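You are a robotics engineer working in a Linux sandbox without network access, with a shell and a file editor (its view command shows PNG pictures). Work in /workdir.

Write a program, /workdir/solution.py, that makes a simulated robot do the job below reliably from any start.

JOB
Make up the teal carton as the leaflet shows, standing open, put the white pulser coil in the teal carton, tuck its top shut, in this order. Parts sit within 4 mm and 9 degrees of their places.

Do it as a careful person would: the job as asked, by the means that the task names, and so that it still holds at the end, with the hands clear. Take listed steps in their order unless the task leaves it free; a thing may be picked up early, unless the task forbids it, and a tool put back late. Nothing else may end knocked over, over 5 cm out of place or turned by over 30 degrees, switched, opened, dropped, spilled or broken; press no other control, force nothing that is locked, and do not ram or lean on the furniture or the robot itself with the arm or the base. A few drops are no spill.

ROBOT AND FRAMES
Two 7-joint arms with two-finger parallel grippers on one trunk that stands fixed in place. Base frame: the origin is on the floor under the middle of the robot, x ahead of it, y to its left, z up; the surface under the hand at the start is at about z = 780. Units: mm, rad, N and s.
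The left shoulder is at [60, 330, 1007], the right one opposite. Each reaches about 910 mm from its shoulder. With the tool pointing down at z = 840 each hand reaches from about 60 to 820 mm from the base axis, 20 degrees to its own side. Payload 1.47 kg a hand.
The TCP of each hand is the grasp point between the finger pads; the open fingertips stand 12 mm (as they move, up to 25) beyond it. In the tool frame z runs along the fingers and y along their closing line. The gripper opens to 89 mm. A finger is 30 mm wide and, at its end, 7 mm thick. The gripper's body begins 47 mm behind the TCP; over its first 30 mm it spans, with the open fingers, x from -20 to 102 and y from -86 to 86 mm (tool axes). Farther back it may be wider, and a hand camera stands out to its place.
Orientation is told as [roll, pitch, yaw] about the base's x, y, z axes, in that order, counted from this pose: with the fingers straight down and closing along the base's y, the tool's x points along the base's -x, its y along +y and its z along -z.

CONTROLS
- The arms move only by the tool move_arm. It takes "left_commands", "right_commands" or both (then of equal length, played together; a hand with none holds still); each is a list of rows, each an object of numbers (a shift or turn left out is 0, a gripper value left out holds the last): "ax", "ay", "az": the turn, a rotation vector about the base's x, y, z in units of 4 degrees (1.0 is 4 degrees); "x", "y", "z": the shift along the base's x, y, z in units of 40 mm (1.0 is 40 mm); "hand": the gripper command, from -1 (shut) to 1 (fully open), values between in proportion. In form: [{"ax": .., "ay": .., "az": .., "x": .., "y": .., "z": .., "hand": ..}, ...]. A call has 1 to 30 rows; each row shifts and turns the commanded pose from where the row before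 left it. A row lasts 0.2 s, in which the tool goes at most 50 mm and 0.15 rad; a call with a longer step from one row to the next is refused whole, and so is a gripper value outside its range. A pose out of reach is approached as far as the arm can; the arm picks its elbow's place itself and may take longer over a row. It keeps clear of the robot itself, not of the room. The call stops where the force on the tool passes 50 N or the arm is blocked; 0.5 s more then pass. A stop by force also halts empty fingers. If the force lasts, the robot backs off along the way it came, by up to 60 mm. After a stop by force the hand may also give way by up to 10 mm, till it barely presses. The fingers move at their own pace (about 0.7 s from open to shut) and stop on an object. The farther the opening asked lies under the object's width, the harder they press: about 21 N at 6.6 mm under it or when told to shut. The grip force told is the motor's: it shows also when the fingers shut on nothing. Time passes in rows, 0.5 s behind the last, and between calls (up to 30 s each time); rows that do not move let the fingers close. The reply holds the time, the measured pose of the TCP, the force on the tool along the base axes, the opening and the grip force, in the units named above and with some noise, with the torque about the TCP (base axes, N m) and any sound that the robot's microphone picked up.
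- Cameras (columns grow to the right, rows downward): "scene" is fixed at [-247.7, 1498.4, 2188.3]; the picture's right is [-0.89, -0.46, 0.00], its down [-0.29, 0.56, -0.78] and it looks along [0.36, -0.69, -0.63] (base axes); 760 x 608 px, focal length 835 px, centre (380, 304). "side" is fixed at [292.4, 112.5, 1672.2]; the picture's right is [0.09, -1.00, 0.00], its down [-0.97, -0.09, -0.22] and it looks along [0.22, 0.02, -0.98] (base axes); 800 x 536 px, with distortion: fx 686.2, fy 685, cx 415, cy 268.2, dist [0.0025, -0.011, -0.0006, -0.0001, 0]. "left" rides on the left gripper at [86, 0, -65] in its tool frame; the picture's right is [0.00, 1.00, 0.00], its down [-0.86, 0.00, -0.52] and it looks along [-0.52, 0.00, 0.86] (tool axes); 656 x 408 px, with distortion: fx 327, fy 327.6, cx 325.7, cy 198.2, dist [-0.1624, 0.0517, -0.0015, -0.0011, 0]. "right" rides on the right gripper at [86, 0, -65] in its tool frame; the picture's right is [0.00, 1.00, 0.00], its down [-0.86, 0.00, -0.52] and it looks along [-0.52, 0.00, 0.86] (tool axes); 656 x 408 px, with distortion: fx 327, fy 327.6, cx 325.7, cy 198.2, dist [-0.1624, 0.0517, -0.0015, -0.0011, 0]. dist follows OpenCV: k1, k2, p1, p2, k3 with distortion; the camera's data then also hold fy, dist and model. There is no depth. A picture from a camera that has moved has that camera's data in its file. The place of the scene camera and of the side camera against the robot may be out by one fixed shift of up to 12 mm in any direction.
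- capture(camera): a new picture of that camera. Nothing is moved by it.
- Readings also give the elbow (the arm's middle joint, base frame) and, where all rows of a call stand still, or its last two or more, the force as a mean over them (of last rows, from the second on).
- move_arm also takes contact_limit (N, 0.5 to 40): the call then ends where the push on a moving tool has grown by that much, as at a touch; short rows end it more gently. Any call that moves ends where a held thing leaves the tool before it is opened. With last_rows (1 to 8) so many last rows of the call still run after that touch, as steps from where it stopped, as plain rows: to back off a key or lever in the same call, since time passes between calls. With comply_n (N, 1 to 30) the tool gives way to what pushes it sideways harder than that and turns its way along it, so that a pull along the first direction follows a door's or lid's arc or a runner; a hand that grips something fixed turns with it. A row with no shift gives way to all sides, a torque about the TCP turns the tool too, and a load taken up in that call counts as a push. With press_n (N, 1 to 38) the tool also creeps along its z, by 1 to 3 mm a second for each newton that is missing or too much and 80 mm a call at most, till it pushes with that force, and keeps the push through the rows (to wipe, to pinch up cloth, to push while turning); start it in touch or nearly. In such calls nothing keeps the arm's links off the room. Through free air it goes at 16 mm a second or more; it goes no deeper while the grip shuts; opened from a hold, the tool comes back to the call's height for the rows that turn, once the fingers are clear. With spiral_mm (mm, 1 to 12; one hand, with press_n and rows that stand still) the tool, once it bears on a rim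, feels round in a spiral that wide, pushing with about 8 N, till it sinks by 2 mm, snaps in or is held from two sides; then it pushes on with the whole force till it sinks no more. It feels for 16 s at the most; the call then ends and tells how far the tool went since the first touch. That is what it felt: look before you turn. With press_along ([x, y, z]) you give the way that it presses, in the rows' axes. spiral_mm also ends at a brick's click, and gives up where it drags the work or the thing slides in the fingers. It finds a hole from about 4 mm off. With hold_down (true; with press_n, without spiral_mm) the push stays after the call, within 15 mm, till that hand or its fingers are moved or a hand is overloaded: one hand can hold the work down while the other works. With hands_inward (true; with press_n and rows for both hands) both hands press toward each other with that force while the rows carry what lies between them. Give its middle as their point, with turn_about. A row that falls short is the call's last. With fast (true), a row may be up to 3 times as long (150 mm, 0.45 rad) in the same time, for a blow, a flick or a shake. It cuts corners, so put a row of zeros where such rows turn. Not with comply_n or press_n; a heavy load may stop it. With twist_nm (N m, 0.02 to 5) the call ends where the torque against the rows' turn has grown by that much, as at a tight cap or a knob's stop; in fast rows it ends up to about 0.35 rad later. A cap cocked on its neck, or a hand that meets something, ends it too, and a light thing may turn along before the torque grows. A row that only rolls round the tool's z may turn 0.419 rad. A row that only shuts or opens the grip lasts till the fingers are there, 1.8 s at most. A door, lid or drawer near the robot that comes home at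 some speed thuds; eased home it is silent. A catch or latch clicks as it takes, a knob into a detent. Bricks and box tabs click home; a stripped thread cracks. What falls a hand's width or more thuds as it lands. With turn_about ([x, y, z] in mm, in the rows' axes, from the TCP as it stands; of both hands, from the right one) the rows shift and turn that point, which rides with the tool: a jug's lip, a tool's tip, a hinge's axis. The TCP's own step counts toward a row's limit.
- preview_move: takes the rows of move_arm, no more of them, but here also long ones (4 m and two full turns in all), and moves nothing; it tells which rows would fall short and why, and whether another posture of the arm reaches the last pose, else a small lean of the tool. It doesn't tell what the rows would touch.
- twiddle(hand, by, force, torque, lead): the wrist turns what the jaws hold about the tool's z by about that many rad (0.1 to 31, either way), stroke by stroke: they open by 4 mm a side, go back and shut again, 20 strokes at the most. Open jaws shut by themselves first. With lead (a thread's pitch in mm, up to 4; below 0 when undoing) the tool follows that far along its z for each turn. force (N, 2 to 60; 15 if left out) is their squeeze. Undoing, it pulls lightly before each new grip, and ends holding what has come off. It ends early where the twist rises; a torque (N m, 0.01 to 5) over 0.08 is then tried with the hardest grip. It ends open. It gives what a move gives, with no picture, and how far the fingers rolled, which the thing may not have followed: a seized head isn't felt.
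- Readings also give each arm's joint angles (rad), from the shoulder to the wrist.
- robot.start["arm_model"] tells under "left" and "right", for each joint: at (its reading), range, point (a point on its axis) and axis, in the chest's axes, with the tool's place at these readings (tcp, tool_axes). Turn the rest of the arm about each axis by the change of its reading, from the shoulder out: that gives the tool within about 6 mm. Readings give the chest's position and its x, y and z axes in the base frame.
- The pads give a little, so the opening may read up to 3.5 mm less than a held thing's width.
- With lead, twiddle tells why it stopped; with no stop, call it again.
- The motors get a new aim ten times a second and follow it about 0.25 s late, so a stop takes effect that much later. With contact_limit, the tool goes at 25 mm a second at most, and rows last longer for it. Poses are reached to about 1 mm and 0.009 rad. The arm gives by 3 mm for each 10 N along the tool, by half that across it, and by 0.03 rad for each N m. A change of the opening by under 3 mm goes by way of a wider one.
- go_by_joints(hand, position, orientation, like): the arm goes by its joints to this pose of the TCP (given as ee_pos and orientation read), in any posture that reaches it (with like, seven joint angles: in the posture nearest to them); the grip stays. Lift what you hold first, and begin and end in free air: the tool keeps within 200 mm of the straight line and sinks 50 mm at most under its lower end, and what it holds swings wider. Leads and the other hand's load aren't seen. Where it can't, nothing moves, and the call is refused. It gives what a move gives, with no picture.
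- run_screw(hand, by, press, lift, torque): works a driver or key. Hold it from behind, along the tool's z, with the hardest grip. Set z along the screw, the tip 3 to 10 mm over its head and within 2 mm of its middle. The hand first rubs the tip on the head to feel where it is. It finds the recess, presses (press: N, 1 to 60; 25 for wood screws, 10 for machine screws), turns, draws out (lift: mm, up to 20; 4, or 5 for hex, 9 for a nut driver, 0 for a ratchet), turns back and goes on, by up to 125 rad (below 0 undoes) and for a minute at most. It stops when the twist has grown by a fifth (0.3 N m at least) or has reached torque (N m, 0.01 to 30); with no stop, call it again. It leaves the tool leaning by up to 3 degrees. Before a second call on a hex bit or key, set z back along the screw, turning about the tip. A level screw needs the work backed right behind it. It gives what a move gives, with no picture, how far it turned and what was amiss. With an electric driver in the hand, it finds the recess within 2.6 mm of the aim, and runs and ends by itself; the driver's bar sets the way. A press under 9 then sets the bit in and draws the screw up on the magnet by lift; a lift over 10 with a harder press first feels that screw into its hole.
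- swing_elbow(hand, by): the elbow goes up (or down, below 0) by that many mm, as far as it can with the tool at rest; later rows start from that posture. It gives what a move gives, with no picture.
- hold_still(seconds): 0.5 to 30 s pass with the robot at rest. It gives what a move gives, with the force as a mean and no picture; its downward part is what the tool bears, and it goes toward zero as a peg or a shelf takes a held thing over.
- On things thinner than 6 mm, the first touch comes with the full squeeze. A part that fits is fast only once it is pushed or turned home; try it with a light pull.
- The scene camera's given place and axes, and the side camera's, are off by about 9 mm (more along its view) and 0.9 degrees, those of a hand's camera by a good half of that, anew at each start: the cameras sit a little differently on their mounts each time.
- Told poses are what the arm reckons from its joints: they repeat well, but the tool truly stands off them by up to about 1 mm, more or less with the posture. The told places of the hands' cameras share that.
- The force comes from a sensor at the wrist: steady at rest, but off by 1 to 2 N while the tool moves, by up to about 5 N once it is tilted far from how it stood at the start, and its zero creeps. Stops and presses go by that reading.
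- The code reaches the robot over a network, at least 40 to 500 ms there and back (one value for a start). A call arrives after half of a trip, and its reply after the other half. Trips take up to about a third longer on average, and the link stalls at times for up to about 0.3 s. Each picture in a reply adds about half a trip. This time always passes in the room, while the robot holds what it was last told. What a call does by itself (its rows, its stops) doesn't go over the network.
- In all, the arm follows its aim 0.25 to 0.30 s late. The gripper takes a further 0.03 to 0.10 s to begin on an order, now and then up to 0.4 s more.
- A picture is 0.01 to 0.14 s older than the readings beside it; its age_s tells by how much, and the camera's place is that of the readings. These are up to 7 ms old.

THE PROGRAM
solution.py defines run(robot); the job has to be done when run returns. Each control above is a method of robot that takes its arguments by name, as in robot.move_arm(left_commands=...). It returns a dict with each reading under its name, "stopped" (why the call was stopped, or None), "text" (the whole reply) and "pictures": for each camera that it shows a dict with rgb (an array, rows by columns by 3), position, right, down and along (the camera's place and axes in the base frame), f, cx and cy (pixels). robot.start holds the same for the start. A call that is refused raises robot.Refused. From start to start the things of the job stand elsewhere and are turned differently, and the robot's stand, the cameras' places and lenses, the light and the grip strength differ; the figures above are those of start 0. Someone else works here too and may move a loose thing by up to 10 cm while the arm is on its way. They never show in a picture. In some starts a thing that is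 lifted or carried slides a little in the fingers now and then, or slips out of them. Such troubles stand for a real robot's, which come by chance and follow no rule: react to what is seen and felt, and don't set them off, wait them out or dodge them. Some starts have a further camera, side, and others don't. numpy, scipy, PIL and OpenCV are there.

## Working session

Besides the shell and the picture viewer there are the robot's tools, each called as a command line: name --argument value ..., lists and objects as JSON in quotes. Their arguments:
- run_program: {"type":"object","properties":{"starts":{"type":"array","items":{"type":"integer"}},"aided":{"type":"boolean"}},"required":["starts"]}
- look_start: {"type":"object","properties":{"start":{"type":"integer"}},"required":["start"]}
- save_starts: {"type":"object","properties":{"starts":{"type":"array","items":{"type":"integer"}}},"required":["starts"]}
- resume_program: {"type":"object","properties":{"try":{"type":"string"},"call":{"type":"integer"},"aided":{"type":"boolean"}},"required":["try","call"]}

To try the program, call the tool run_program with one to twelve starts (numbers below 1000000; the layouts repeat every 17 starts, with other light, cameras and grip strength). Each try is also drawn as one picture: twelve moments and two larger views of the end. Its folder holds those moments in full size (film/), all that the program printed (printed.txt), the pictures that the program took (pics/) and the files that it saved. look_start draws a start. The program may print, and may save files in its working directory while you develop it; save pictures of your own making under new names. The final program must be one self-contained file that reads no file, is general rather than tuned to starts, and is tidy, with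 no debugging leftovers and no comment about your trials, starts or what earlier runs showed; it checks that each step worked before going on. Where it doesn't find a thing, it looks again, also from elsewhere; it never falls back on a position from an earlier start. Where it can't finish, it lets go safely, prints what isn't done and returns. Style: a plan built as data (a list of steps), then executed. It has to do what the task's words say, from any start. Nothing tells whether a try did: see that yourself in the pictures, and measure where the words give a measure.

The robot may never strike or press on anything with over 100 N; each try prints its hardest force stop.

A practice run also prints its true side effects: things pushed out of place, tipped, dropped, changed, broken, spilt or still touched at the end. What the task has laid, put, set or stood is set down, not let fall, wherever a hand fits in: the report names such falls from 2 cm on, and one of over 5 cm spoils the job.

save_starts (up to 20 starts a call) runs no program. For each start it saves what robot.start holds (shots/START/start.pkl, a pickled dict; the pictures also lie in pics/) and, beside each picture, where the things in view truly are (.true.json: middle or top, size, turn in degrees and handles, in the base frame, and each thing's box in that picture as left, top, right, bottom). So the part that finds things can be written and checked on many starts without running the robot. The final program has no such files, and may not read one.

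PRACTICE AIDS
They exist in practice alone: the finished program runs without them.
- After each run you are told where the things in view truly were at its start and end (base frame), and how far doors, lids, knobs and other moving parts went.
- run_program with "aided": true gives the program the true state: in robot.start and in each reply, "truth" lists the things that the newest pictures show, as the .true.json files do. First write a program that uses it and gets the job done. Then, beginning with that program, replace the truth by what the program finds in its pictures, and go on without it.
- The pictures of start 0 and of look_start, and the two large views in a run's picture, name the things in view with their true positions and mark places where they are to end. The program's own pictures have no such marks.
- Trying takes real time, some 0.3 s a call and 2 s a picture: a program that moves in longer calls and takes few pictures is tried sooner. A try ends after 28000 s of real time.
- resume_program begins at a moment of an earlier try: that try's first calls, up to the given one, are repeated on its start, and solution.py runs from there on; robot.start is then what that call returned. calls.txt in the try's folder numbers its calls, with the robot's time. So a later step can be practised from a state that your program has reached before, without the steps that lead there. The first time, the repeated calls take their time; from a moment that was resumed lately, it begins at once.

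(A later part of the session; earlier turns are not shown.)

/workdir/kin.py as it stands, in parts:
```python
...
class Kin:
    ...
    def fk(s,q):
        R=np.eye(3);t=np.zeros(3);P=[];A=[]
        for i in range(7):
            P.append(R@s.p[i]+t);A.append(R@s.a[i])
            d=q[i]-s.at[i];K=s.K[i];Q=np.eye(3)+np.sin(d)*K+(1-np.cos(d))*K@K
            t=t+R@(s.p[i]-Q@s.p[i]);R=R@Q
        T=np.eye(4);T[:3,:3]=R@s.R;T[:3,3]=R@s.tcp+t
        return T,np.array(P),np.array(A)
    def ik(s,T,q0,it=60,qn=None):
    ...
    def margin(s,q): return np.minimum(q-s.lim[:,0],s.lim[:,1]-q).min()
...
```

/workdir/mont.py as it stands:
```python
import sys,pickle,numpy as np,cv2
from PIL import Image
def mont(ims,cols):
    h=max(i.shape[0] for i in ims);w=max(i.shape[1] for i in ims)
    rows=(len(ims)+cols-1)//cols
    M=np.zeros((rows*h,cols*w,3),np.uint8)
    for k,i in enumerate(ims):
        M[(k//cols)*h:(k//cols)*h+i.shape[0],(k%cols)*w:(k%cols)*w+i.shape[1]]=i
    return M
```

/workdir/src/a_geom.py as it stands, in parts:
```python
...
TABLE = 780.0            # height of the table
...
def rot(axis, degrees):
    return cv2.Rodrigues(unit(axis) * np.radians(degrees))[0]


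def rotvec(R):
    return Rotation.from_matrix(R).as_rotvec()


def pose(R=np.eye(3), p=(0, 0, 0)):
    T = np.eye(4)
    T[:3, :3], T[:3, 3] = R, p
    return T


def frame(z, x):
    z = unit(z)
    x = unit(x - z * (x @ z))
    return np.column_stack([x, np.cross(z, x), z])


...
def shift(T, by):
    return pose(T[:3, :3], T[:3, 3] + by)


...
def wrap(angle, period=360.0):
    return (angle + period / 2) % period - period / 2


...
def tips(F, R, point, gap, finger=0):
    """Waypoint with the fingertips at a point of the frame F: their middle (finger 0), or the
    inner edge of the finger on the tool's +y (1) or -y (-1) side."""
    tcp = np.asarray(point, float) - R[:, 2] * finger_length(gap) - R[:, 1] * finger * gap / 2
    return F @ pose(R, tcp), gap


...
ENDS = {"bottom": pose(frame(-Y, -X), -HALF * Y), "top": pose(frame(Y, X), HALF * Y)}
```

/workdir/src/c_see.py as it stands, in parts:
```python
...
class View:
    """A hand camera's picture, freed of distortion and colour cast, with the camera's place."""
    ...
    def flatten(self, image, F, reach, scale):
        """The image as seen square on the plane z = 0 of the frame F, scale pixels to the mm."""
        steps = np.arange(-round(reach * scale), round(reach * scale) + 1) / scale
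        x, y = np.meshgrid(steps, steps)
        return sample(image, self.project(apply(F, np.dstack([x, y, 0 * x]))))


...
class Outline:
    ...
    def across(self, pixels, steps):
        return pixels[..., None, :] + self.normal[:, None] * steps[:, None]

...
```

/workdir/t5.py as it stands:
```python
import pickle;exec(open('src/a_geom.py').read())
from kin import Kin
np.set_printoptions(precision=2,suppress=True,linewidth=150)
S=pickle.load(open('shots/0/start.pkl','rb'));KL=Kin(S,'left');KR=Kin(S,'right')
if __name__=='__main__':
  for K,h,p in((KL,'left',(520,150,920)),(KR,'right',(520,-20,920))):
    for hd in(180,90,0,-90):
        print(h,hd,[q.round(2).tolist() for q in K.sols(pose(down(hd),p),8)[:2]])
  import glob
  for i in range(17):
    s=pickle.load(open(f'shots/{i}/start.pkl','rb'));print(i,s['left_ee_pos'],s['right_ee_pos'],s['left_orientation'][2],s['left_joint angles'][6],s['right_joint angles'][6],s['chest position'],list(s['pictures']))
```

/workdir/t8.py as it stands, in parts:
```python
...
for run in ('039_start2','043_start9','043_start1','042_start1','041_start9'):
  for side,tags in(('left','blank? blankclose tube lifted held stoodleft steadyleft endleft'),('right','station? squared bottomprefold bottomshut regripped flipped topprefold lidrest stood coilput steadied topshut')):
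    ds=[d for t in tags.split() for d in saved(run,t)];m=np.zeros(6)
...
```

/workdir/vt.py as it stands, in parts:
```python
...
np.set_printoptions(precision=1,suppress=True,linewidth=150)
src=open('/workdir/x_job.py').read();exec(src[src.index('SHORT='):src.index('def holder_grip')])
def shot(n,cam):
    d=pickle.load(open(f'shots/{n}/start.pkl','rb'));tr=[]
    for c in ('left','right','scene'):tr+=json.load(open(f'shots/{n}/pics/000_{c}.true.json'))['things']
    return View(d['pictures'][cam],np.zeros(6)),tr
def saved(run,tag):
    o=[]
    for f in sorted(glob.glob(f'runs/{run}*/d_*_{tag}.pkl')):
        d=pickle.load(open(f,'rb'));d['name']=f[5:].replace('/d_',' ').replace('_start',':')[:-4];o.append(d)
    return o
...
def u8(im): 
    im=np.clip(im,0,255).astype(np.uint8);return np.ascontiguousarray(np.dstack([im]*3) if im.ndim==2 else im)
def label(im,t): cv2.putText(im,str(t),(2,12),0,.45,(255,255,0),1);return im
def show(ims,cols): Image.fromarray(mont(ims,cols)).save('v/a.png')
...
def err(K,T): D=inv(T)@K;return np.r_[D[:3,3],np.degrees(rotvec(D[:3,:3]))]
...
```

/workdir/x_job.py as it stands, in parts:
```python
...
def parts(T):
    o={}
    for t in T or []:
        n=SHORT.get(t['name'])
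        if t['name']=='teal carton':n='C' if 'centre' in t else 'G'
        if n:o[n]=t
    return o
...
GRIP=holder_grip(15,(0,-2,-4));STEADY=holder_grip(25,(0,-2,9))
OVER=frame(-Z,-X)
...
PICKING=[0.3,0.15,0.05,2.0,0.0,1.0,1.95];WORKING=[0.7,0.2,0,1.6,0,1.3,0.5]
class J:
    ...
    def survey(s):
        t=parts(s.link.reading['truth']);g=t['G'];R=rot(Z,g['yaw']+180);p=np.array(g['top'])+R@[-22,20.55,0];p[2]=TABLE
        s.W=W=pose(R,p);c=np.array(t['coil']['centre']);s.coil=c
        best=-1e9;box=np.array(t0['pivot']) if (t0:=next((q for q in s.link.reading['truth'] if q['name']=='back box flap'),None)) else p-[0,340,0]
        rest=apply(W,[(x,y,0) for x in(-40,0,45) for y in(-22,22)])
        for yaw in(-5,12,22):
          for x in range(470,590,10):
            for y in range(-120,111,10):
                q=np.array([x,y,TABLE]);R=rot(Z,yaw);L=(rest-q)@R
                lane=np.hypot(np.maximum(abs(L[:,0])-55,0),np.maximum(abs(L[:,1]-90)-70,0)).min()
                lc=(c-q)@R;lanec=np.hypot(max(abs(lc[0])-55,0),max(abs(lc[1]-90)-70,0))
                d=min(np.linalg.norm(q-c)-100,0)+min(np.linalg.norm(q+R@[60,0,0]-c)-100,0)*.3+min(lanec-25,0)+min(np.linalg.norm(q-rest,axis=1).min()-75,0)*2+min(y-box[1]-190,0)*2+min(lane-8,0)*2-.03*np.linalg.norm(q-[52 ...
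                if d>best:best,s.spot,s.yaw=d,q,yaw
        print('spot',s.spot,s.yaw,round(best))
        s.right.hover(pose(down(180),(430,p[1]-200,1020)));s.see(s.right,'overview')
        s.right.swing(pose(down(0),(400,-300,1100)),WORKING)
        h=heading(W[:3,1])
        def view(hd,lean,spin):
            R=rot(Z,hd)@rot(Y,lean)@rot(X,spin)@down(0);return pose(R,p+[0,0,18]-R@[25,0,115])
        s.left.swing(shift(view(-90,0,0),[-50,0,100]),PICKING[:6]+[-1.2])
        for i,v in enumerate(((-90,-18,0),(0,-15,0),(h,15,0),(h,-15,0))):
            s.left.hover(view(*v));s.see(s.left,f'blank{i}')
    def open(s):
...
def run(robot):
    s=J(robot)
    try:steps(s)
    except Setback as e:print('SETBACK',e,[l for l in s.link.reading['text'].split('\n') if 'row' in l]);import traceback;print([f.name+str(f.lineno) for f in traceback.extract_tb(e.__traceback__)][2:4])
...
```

View /workdir/v/a.png

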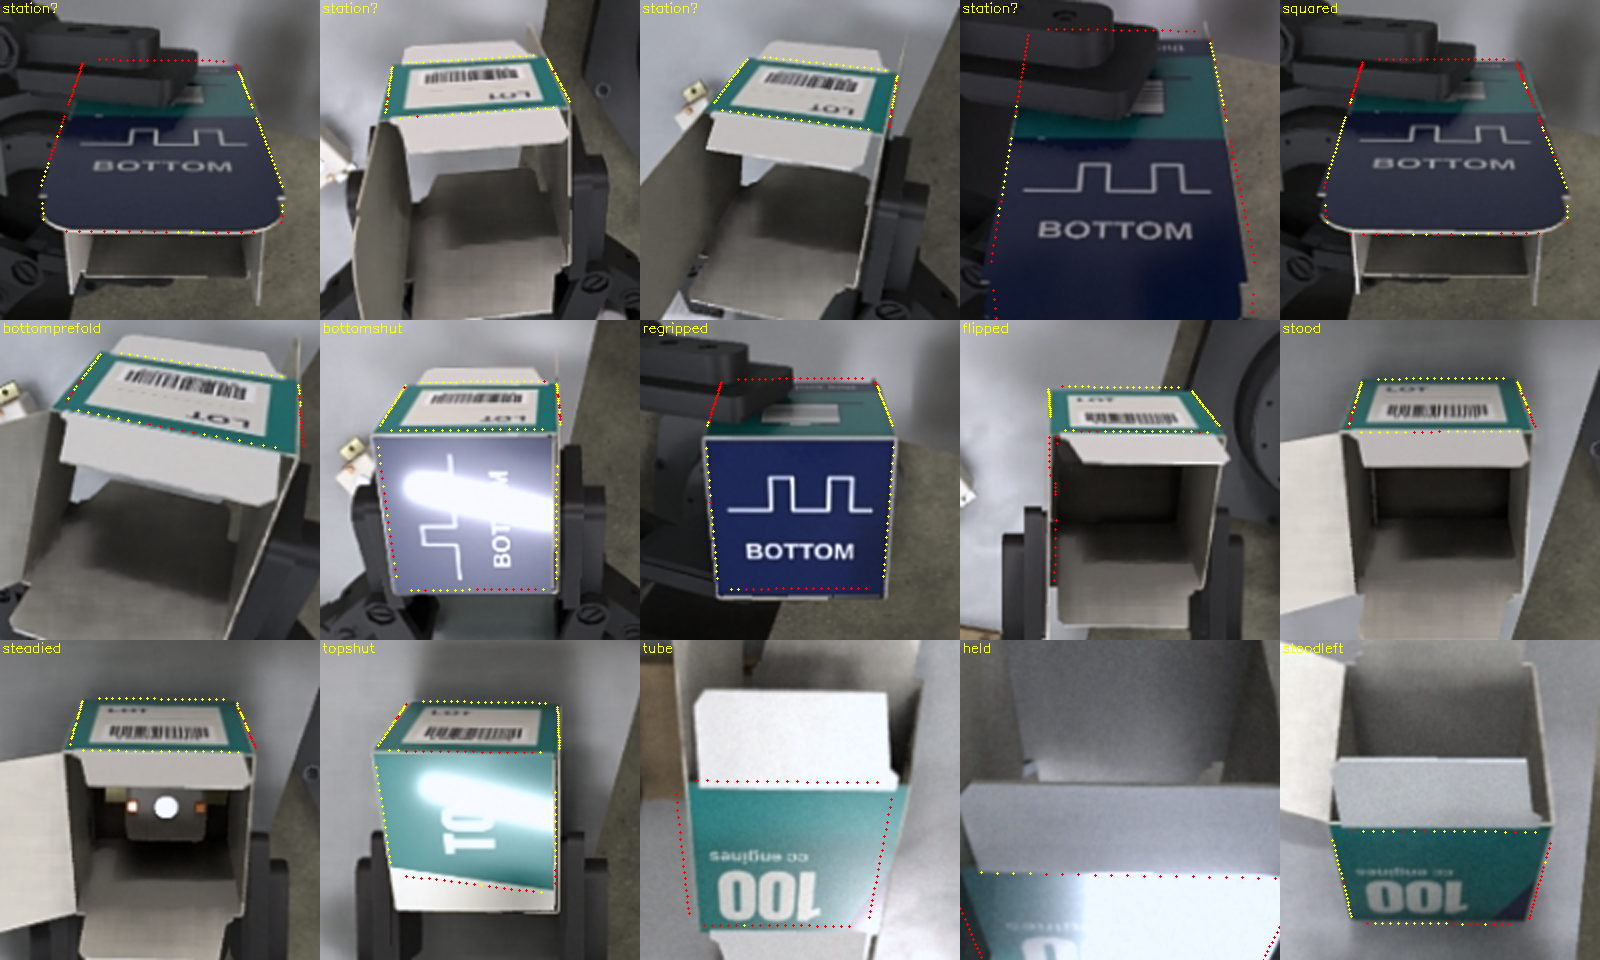

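```bash
cd /workdir && cat > t7.py <<'E'
from vt import *
M=pickle.load(open('mounts.pkl','rb'));ims=[]
def one(v,tr,t,reach=30):
    c=parts(tr)['coil'];F=pose(rot(Z,c['yaw']),[*c['centre'][:2],c['centre'][2]+7.7])
    f=v.flatten(v.rgb,F,reach,90/reach);w=v.flatten(-v.tint,F,reach,90/reach)
    ims.append(np.vstack([label(u8(f),t),u8(60+w*500)]))
for n in range(0,17):
    v,tr=shot(n,'right');one(v,tr,n)
for run in('039_start2','043_start9','043_start1'):
  for t in('coilfar','coilnear','coilat','coilheld','coilput'):
    for d in saved(run,t)[:1]:
        if 'coil' in parts(d['truth']):one(View(d['pic'],M[run[4:],'right']),d['truth'],t,24)
print(parts(d['truth'])['coil'],len(ims));show(ims,9)
E
python3 t7.py
```

```text
{'name': 'white pulser coil', 'centre': [467.0, -120.0, 792.0], 'size': [38.0, 24.0, 20.0], 'yaw': -169.0, 'tilt': 0, 'foot_top_z': [781.0, 802.0]} 22
```

View /workdir/v/a.png

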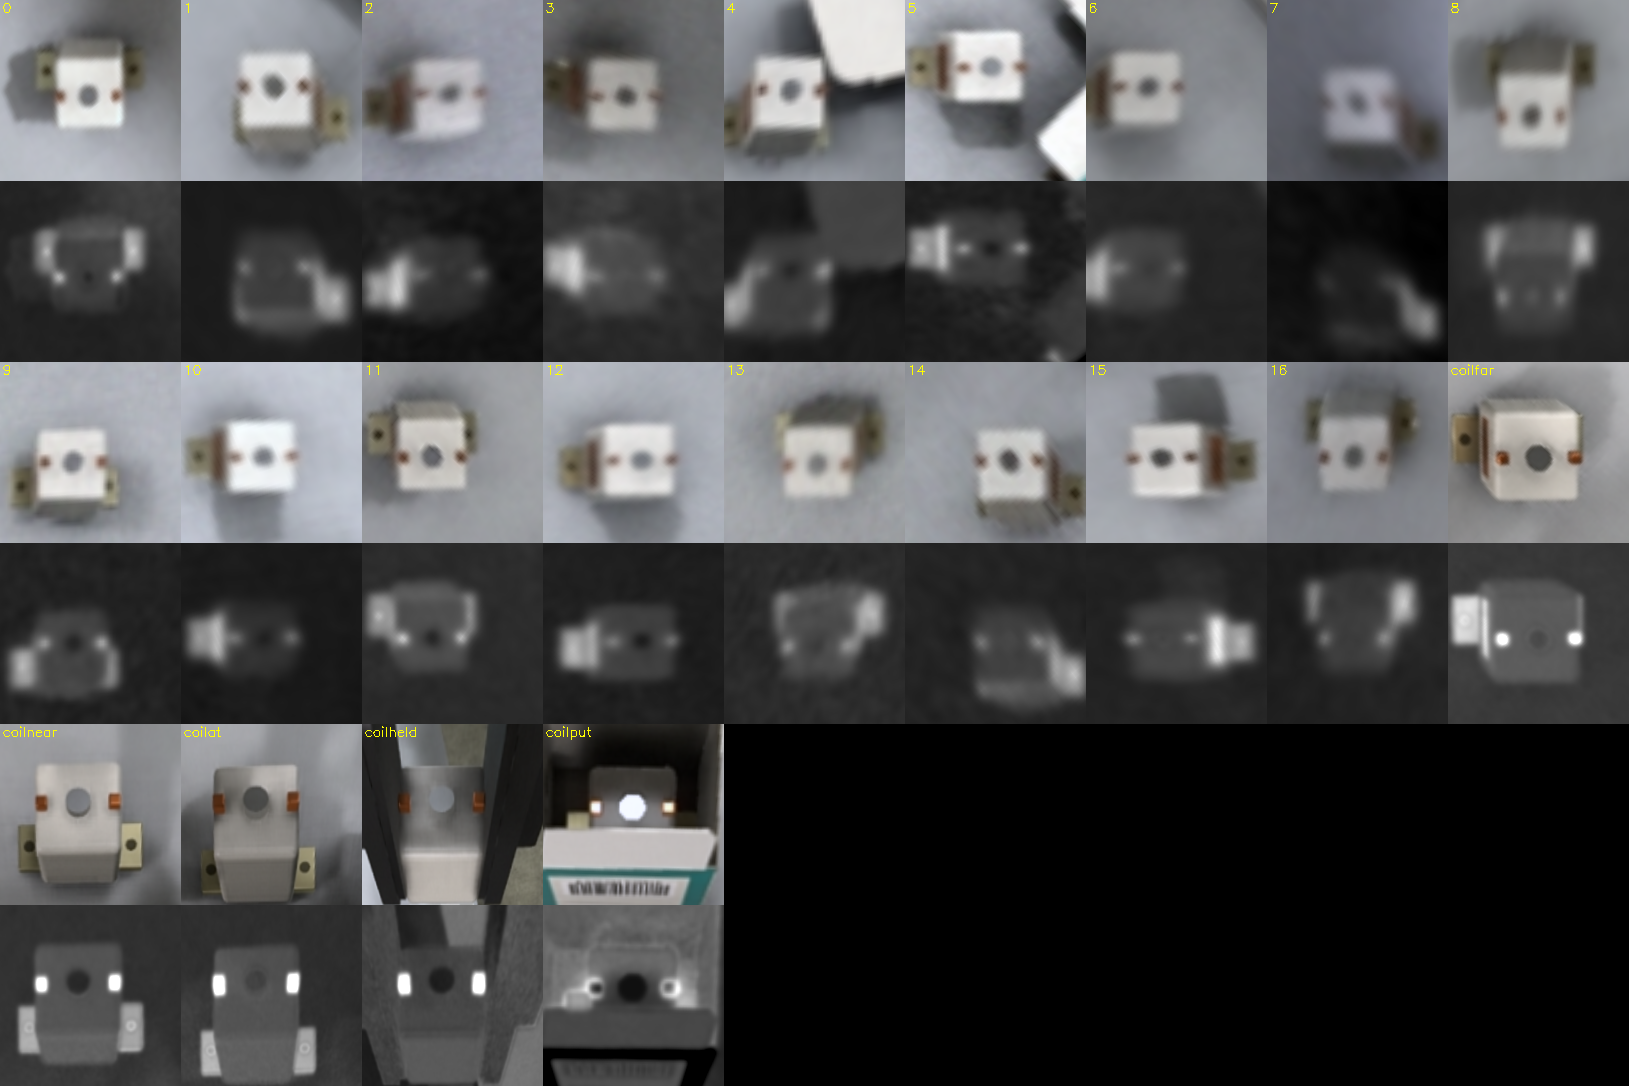

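```bash
cd /workdir && cat >> src/c_see.py <<'E'


# ---------------------------------------------------------------- the coil in pictures

def spot_coil(view, F, reach, count=1):
    """The best matches of the coil's two copper pins and the stud between them in the plane z = 0
    of the frame F, as pairs of a score and a frame whose x runs through the pins."""
    scale = 1 if reach > 60 else 3
    rgb = cv2.GaussianBlur(view.flatten(view.rgb * view.valid[..., None], F, reach, scale), (0, 0), 0.9 * scale)
    light = rgb.max(2) + 25
    copper = (rgb[..., 0] - 0.7 * rgb[..., 1] - 0.3 * rgb[..., 2]) / light

    def around(image, offset):
        return [cv2.warpAffine(image, np.c_[np.eye(2), way * scale * offset[:2]], image.shape[::-1],
                               borderMode=cv2.BORDER_REPLICATE) for way in (1, -1)]

    best, angle = np.full(copper.shape, -1.0), np.zeros(copper.shape)
    for yaw in np.arange(0, 180, 15 if scale == 1 else 3):
        along, aside, _ = rot(Z, yaw).T
        pins = around(copper, PIN * along)
        plain = np.max(around(copper, 7 * aside) + [copper], 0)
        white = np.minimum(*around(light, 7 * aside))
        score = 0.7 * np.minimum(*pins) + 0.15 * sum(pins) - plain
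        score *= 1 + 3 * np.clip(1 - light / white, 0, 0.35)
        angle[score > best] = yaw
        best = np.maximum(best, score)
    matches = []
    for _ in range(count):
        row, column = np.unravel_index(best.argmax(), best.shape)
        place = np.r_[(np.array([column, row]) - len(best) // 2) / scale, 0]
        matches.append((best[row, column], F @ pose(rot(Z, angle[row, column]), place)))
        cv2.circle(best, (int(column), int(row)), 30 * scale, -1, -1)
    return matches
E
sed -i 's/^COIL_TOP = 17.7 .*/COIL_TOP = 17.7          # height of the coil'"'"'s white block\nPIN, PIN_TOP = 9.7, 19.0  # its copper pins: how far from the middle, how high/' src/a_geom.py
cat > t7.py <<'E'
from vt import *
M=pickle.load(open('mounts.pkl','rb'))
for cam in('right','left'):
  o=''
  for n in range(17):
    v,tr=shot(n,cam);c=np.array(parts(tr)['coil']['centre']);t=time.time()
    r=spot_coil(v,pose(p=(540,0,799)),320,4);d=[np.linalg.norm((F[:3,3]-c)[:2]) for s,F in r]
    o+=f' {n}:{max([s for (s,F),e in zip(r,d) if e<25]+[0]):.2f}/{max([s for (s,F),e in zip(r,d) if e>=25]):.2f}'
  print(cam,o,round(time.time()-t,2))
for t in('overview','coilfar','coilnear','coilat','coilheld','coilput','steadied'):
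    for d in saved('',t):
        c=parts(d['truth']).get('coil');k=('/'+d['name'].split()[0].replace(':','_start'),'right')
        if not c or k not in M:continue
        v=View(d['pic'],M[k]);F=pose(rot(Z,c['yaw']),np.array(c['centre'])+[0,0,9])
        r=spot_coil(v,F,55,2);e=err(r[0][1],F);print(d['name'],round(r[0][0],2),round(r[1][0],2),e[:2],wrap(e[5],180).round())
E
python3 t7.py
```

```text
right  0:0.00/0.44 1:0.00/0.46 2:0.00/0.49 3:0.00/0.42 4:0.00/0.47 5:0.00/0.56 6:0.00/0.48 7:0.00/0.39 8:0.00/0.51 9:0.00/0.58 10:0.00/0.49 11:0.00/0.54 12:0.00/0.51 13:0.19/0.51 14:0.00/0.42 15:0.00/0.54 16:0.00/0.45 0.14
left  0:0.00/0.48 1:0.00/0.40 2:0.00/0.43 3:0.00/0.44 4:0.00/0.43 5:0.00/0.37 6:0.00/0.44 7:0.00/0.43 8:0.00/0.50 9:0.00/0.51 10:0.00/0.39 11:0.00/0.37 12:0.00/0.38 13:0.00/0.44 14:0.00/0.43 15:0.00/0.49 16:0.00/0.44 0.13
```

```bash
cd /workdir && sed -i 's|copper = (rgb\[..., 0\] - 0.7 \* rgb\[..., 1\] - 0.3 \* rgb\[..., 2\]) / light|copper = np.maximum(rgb @ np.float32([1, -0.7, -0.3]) / light, -0.03)|' src/c_see.py && sed -i "s|k=('/'+d\['name'\].split()\[0\].replace(':','_start'),'right')|k=('start'+d['name'].split()[0].split(':')[1],'right')|" t7.py && python3 t7.py
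```

```text
right  0:0.23/0.18 1:0.18/0.13 2:0.13/0.19 3:0.11/0.15 4:0.00/0.36 5:0.21/0.08 6:0.11/0.20 7:0.06/0.17 8:0.09/0.05 9:0.22/0.21 10:0.15/0.22 11:0.22/0.25 12:0.14/0.08 13:0.19/0.11 14:0.15/0.10 15:0.15/0.10 16:0.15/0.08 0.12
left  0:0.00/0.18 1:0.08/0.07 2:0.07/0.07 3:0.16/0.14 4:0.15/0.07 5:0.06/0.06 6:0.11/0.06 7:0.14/0.06 8:0.12/0.07 9:0.07/0.06 10:0.00/0.19 11:0.00/0.07 12:0.08/0.20 13:0.16/0.14 14:0.11/0.06 15:0.12/0.07 16:0.07/0.07 0.12
037:2 0014_overview 0.18 0.04 [ 2.  -1.3] 0.0
038:2 0013_overview 0.17 0.04 [ 2.3 -1.3] 0.0
039:2 0013_overview 0.17 0.04 [ 2.3 -1.3] 0.0
039:9 0011_overview 0.26 0.02 [-2.   2.3] 0.0
041:1 0014_overview 0.28 0.06 [-2.3 -6. ] 0.0
041:9 0011_overview 0.25 0.03 [-2.   2.3] 0.0
042:1 0015_overview 0.3 0.06 [-2.3 -7. ] 0.0
042:9 0011_overview 0.25 0.03 [-2.   2.3] 0.0
043:1 0015_overview 0.34 0.04 [-2.3 -6.7] 0.0
043:9 0012_overview 0.26 0.03 [-2.   2.3] 0.0
037:2 2000_coilfar 0.34 0.02 [-1.  -0.3] 0.0
038:2 1766_coilfar 0.36 0.03 [-1.3 -0.3] 0.0
042:1 1824_coilfar 0.55 0.04 [0.3 0.7] 0.0
042:9 2302_coilfar 0.46 0.04 [1.  0.3] 0.0
043:1 1938_coilfar 0.58 0.03 [-0.3  1. ] 0.0
037:2 2030_coilnear 0.21 0.04 [0.3 1. ] 0.0
038:2 1796_coilnear 0.26 0.04 [0. 1.] 0.0
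042:1 1868_coilnear 0.05 0.03 [-13.7   5.7] -84.0
042:9 2318_coilnear 0.51 0.06 [-0.   0.3] 0.0
043:1 1981_coilnear 0.56 0.04 [-3.3 -2. ] 0.0
037:2 2057_coilat 0.27 0.07 [-0.   1.3] 0.0
038:2 1822_coilat 0.3 0.08 [0.3 1.3] 0.0
042:1 1894_coilat 0.11 0.1 [-15.    8.7] -84.0
042:9 2346_coilat 0.32 0.06 [-0.3  1.7] 0.0
043:1 2004_coilat 0.71 0.07 [-4.  -1.3] -3.0
037:2 2108_coilheld 0.3 0.08 [-1.   1.7] 0.0
038:2 1860_coilheld 0.27 0.06 [0.3 2.3] 3.0
042:1 1988_coilheld 0.1 0.09 [-18.  -19.3] 63.0
042:9 2396_coilheld 0.37 0.07 [-1.  -0.3] 0.0
043:1 2046_coilheld 0.36 0.08 [-3. -1.] 0.0
037:2 2193_coilput 0.17 0.05 [-6.3 -0.3] 27.0
038:2 1951_coilput 0.15 0.04 [ 0. -1.] 0.0
042:1 2066_coilput 0.06 0.02 [-0.7 -0.7] 0.0
042:9 2488_coilput 0.19 0.07 [ 0.  -0.7] -3.0
043:1 2133_coilput 0.1 0.08 [-0.7  1. ] 0.0
038:2 2001_steadied 0.19 0.06 [1.7 1. ] 0.0
042:9 2542_steadied 0.2 0.09 [ 0.7 -0.3] -3.0
043:1 2183_steadied 0.13 0.07 [-0.7 -2.3] 6.0
```

```bash
cd /workdir && cat > t7.py <<'E'
from vt import *
ims=[]
for n in range(17):
    v,tr=shot(n,'right');F=pose(frame(-Z,-Y),(560,-20,TABLE))
    f=v.flatten(v.rgb*v.valid[...,None],F,330,.6)[70:-70]
    ims.append(label(u8(f),n))
show(ims,4)
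E
python3 t7.py
```

```text
(no output)
```

View /workdir/v/a.png

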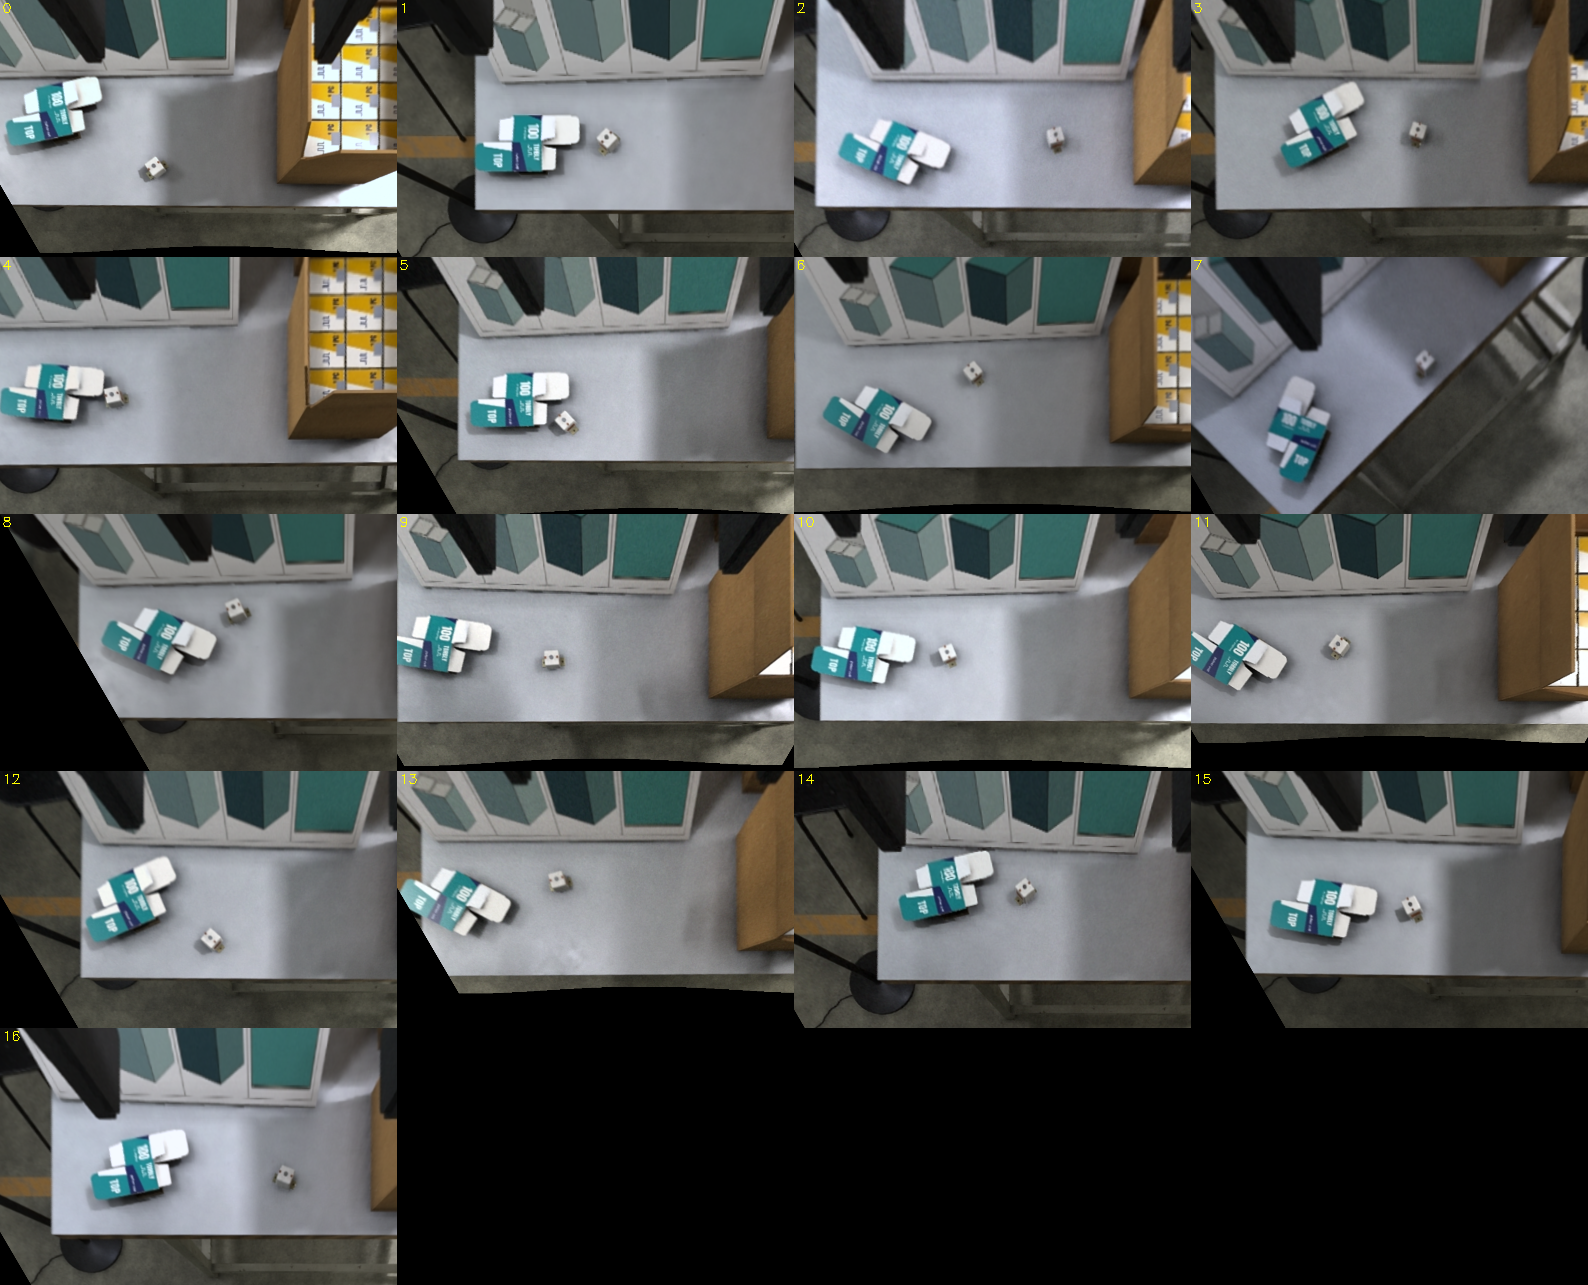

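```bash
cd /workdir && cat kin.py t6.py lay.py; python3 lay.py 7 0 4 | head -20; grep -n "joint angles" runs/043_start1/calls.txt | head -2; sed -n 1,6p runs/043_start1/calls.txt | cut -c1-200
```

```text
import numpy as np
from scipy.spatial.transform import Rotation as Rot
class Kin:
    def __init__(s,start,h):
        m=start['arm_model'][h];c=np.array(start['chest position'])
        s.at=np.array(m['at']);s.lim=np.array(m['range']);s.p=np.array(m['point'])+c
        s.a=np.array(m['axis']);s.a/=np.linalg.norm(s.a,axis=1)[:,None]
        s.tcp=np.array(m['tcp'])+c;s.R=Rot.from_matrix(np.array(m['tool_axes']).T).as_matrix()
        s.K=[np.array([[0,-z,y],[z,0,-x],[-y,x,0]]) for x,y,z in s.a]
    def fk(s,q):
        R=np.eye(3);t=np.zeros(3);P=[];A=[]
        for i in range(7):
            P.append(R@s.p[i]+t);A.append(R@s.a[i])
            d=q[i]-s.at[i];K=s.K[i];Q=np.eye(3)+np.sin(d)*K+(1-np.cos(d))*K@K
            t=t+R@(s.p[i]-Q@s.p[i]);R=R@Q
        T=np.eye(4);T[:3,:3]=R@s.R;T[:3,3]=R@s.tcp+t
        return T,np.array(P),np.array(A)
    def ik(s,T,q0,it=60,qn=None):
        q=np.array(q0,float)
        for k in range(it):
            F,P,A=s.fk(q)
            e=np.r_[(T[:3,3]-F[:3,3])/300,Rot.from_matrix(T[:3,:3]@F[:3,:3].T).as_rotvec()]
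            J=np.r_[np.cross(A,F[:3,3]-P).T/300,A.T]
            Ji=J.T@np.linalg.inv(J@J.T+1e-4*np.eye(6))
            dq=Ji@e
            if qn is not None and k<it-8: dq+=0.3*(np.eye(7)-Ji@J)@(qn-q)
            elif np.abs(e).max()<1e-4:break
            dq*=min(1,0.4/max(np.abs(dq).max(),1e-9))
            q=np.clip(q+dq,s.lim[:,0],s.lim[:,1])
        return q,np.abs(e).max()
    def margin(s,q): return np.minimum(q-s.lim[:,0],s.lim[:,1]-q).min()
    def sols(s,T,n=30,seed=0):
        g=np.random.default_rng(seed);out=[]
        for i in range(n):
            q,e=s.ik(T,g.uniform(s.lim[:,0],s.lim[:,1])*.7+[0,0,0,.4,0,0,0],qn=np.array([0,0,0,1.5,0,.8,0.]))
            if e<1e-3 and all(np.abs(q-o).max()>.25 for o in out):out.append(q)
        return sorted(out,key=lambda q:-s.margin(q))
from t5 import *
def across(lean): return frame(rot(Y,lean)@-Z,Y)
for x in (470,530,590):
  for y in(-100,0,100):
    K=pose(rot(Z,12)@frame(Y,-X),(x,y,803));E=K@ENDS['top'];o=''
    q=KR.ik(tips(E,across(0),(0,0,60),8)[0],[.5,.4,0.2,1.6,0,1,2.],qn=np.array([.5,.4,0.2,1.6,0,1,2.]))[0]
    for R in(across(0),across(15),rot(X,-20)@across(0),rot(X,-40)@across(0)):
        q,e=KR.ik(tips(E,R,(0,-20,10),8)[0],q);o+=f' | e{e:.3f} m{KR.margin(q):.2f} q6 {q[5]:.2f} q7 {q[6]:.2f}'
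    print(x,y,o)
import json,glob,numpy as np,sys
for i in map(int,sys.argv[1:]):
    T={}
    for f in glob.glob(f'shots/{i}/pics/*.true.json'):
        for t in json.load(open(f))['things']:T[t['name']]=t
    c=T['white pulser coil'];r=T.get('blank rest');g=T['teal carton'];b=T.get('left box flap',{})
    print(i,'coil',c['centre'],c['yaw'],c['foot_top_z'],'rest',r and r['centre'],r and r['yaw'],'flat',g['top'],'box',b.get('pivot'),T.get('back box flap',{}).get('pivot'))
7 coil [592.0, -78.0, 790.0] 136.0 [780.0, 800.0] rest [482.0, 128.0, 789.0] -23.0 flat [508.0, 138.0, 819.0] box None [793.0, -136.0, 881.0]
0 coil [490.0, 47.0, 790.0] -53.0 [780.0, 800.0] rest None None flat [603.0, 192.0, 819.0] box [469.0, -230.0, 878.0] [565.0, -157.0, 881.0]
4 coil [533.0, 124.0, 790.0] 102.0 [780.0, 800.0] rest [541.0, 219.0, 789.0] -95.0 flat [558.0, 196.0, 819.0] box [469.0, -230.0, 878.0] [565.0, -157.0, 881.0]
1 1.5 s move_arm
2 1.6 s capture
3 5.3 s go_by_joints
4 7.7 s go_by_joints
5 9.4 s move_arm
6 9.5 s capture
```

```bash
cd /workdir && cat > reach.py <<'E'
from vt import *
from kin import Kin
st=pickle.load(open('shots/0/start.pkl','rb'));KL,KR=Kin(st,'left'),Kin(st,'right')
exec(src[src.index('def holder_grip'):src.index('class J')])
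def chain(K,q,Ts):
    m=9;s=9;T0=K.fk(q)[0]
    for T in Ts:
        w=rotvec(T[:3,:3]@T0[:3,:3].T);n=int(np.linalg.norm(w)/.5)+1
        for i in range(1,n+1):
            q,e=K.ik(pose(cv2.Rodrigues(w*i/n)[0]@T0[:3,:3],T0[:3,3]+(T[:3,3]-T0[:3,3])*i/n),q,it=25)
            if e>2e-3:return -1,0
            m=min(m,K.margin(q));s=min(s,abs(q[5]))
        T0=T
    return m,s
def check(x,y,yaw,H=170):
    p=np.array([x,y,TABLE]);Ks=pose(rot(Z,yaw)@rot(X,-90),p+[0,0,H]);up=pose(rot(Z,yaw)@frame(Y,-X),p+[0,0,H]);K=shift(up,[0,0,23-H])
    W=pose(p=(540,170,820));T=K@STEADY
    a=chain(KL,np.array(PICKING),[W@GRIP,Ks@GRIP,Ks@STEADY,Ks@STEADY@pose(rot(Z,90)),up@STEADY,T,shift(T,-T[:3,2]*135)])
    E=Ks@ENDS['bottom'];F=up@ENDS['top'];G=K@ENDS['top']
    b=chain(KR,np.array(WORKING),[tips(E,OVER,(0,0,75),60)[0],tips(E,across(0),(0,0,75),60)[0],tips(E,across(30),(-60,0,20),6)[0],tips(E,OVER,(0,0,0),60)[0],tips(F,across(0),(0,0,75),60)[0],tips(F,across(30),(-60,0,20),6)[0],tips(G,across(0),(0,0,0),60)[0],tips(G,across(15),(0,0,0),60)[0],tips(G,rot(X,-35)@across(0),(0,-20,10),8)[0]])
    return a,b
if __name__=='__main__':
  print(KL.lim.T)
  for yaw in(-15,5,25,40):
    print('yaw',yaw)
    for x in(470,530,590,650):
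        print(x,' '.join('%4.1f/%.1f,%4.1f/%.1f |'%(*a,*b) for y in(120,40,-40,-120,-200) for a,b in[check(x,y,yaw)]))
E
python3 reach.py
```

```text
[[-3.1 -2.  -3.1 -0.1 -3.1 -1.7 -3.1]
 [ 3.1  2.1  3.1  3.2  3.1  3.1  3.1]]
yaw -15
470  0.5/0.7, 0.2/0.2 |  0.5/0.7, 0.2/0.3 |  0.6/0.7, 0.2/0.3 |  0.6/0.7, 0.3/0.3 |  0.7/0.7, 0.5/0.4 |
530  0.6/0.7,-1.0/0.0 |  0.6/0.7, 0.3/0.4 |  0.7/0.7, 0.3/0.4 |  0.7/0.7, 0.4/0.4 |  0.8/0.7, 0.6/0.4 |
590  0.7/0.7,-1.0/0.0 |  0.8/0.7, 0.5/0.5 |  0.8/0.7, 0.5/0.5 |  0.8/0.7, 0.6/0.5 |  0.7/0.7, 0.7/0.5 |
650  0.7/0.7,-1.0/0.0 |  0.7/0.7,-1.0/0.0 |  0.6/0.7,-1.0/0.0 | -1.0/0.0, 0.8/0.6 | -1.0/0.0, 0.9/0.6 |
yaw 5
470  0.4/0.7, 0.5/0.5 |  0.4/0.7, 0.5/0.5 |  0.4/0.7, 0.6/0.5 |  0.4/0.7, 0.7/0.4 |  0.5/0.6, 0.6/0.4 |
530  0.5/0.7,-1.0/0.0 |  0.5/0.7, 0.7/0.5 |  0.5/0.7, 0.8/0.5 |  0.5/0.7, 0.9/0.4 |  0.6/0.7, 0.7/0.4 |
590  0.6/0.7,-1.0/0.0 |  0.6/0.7, 0.6/0.7 |  0.6/0.7, 0.9/0.6 |  0.6/0.7, 1.1/0.5 |  0.7/0.7, 1.0/0.4 |
650  0.7/0.7,-1.0/0.0 |  0.7/0.7,-1.0/0.0 |  0.7/0.7,-1.0/0.0 |  0.8/0.7, 0.9/0.6 |  0.8/0.7, 1.1/0.5 |
yaw 25
470  0.2/0.7, 0.9/0.6 |  0.2/0.7, 1.0/0.5 |  0.2/0.6, 0.8/0.4 |  0.2/0.4, 0.6/0.4 |  0.2/0.3, 0.5/0.3 |
530  0.3/0.7,-1.0/0.0 |  0.3/0.7, 1.2/0.5 |  0.3/0.6, 1.0/0.4 |  0.3/0.5, 0.8/0.4 |  0.4/0.4, 0.8/0.4 |
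590  0.4/0.7,-1.0/0.0 |  0.4/0.7, 0.6/0.6 |  0.4/0.6, 1.1/0.5 |  0.4/0.5, 1.1/0.5 |  0.5/0.4, 1.0/0.5 |
650  0.5/0.7,-1.0/0.0 |  0.5/0.7,-1.0/0.0 |  0.5/0.7,-1.0/0.0 |  0.6/0.5, 0.9/0.6 |  0.6/0.4, 1.1/0.6 |
yaw 40
470  0.1/0.6, 1.1/0.5 |  0.1/0.4, 1.0/0.4 |  0.0/0.3, 0.8/0.4 | -1.0/0.0, 0.7/0.4 | -1.0/0.0, 0.6/0.4 |
530  0.2/0.6,-1.0/0.0 |  0.2/0.5, 1.2/0.5 |  0.1/0.4, 1.0/0.5 |  0.1/0.3, 0.9/0.4 |  0.0/0.2, 0.8/0.4 |
590  0.3/0.6,-1.0/0.0 |  0.3/0.5, 0.6/0.6 |  0.2/0.4, 1.1/0.5 |  0.2/0.3, 1.1/0.5 |  0.1/0.2, 1.0/0.5 |
650  0.4/0.7,-1.0/0.0 |  0.4/0.5,-1.0/0.0 |  0.4/0.4,-1.0/0.0 |  0.3/0.3, 0.9/0.6 |  0.2/0.2, 1.1/0.6 |
```

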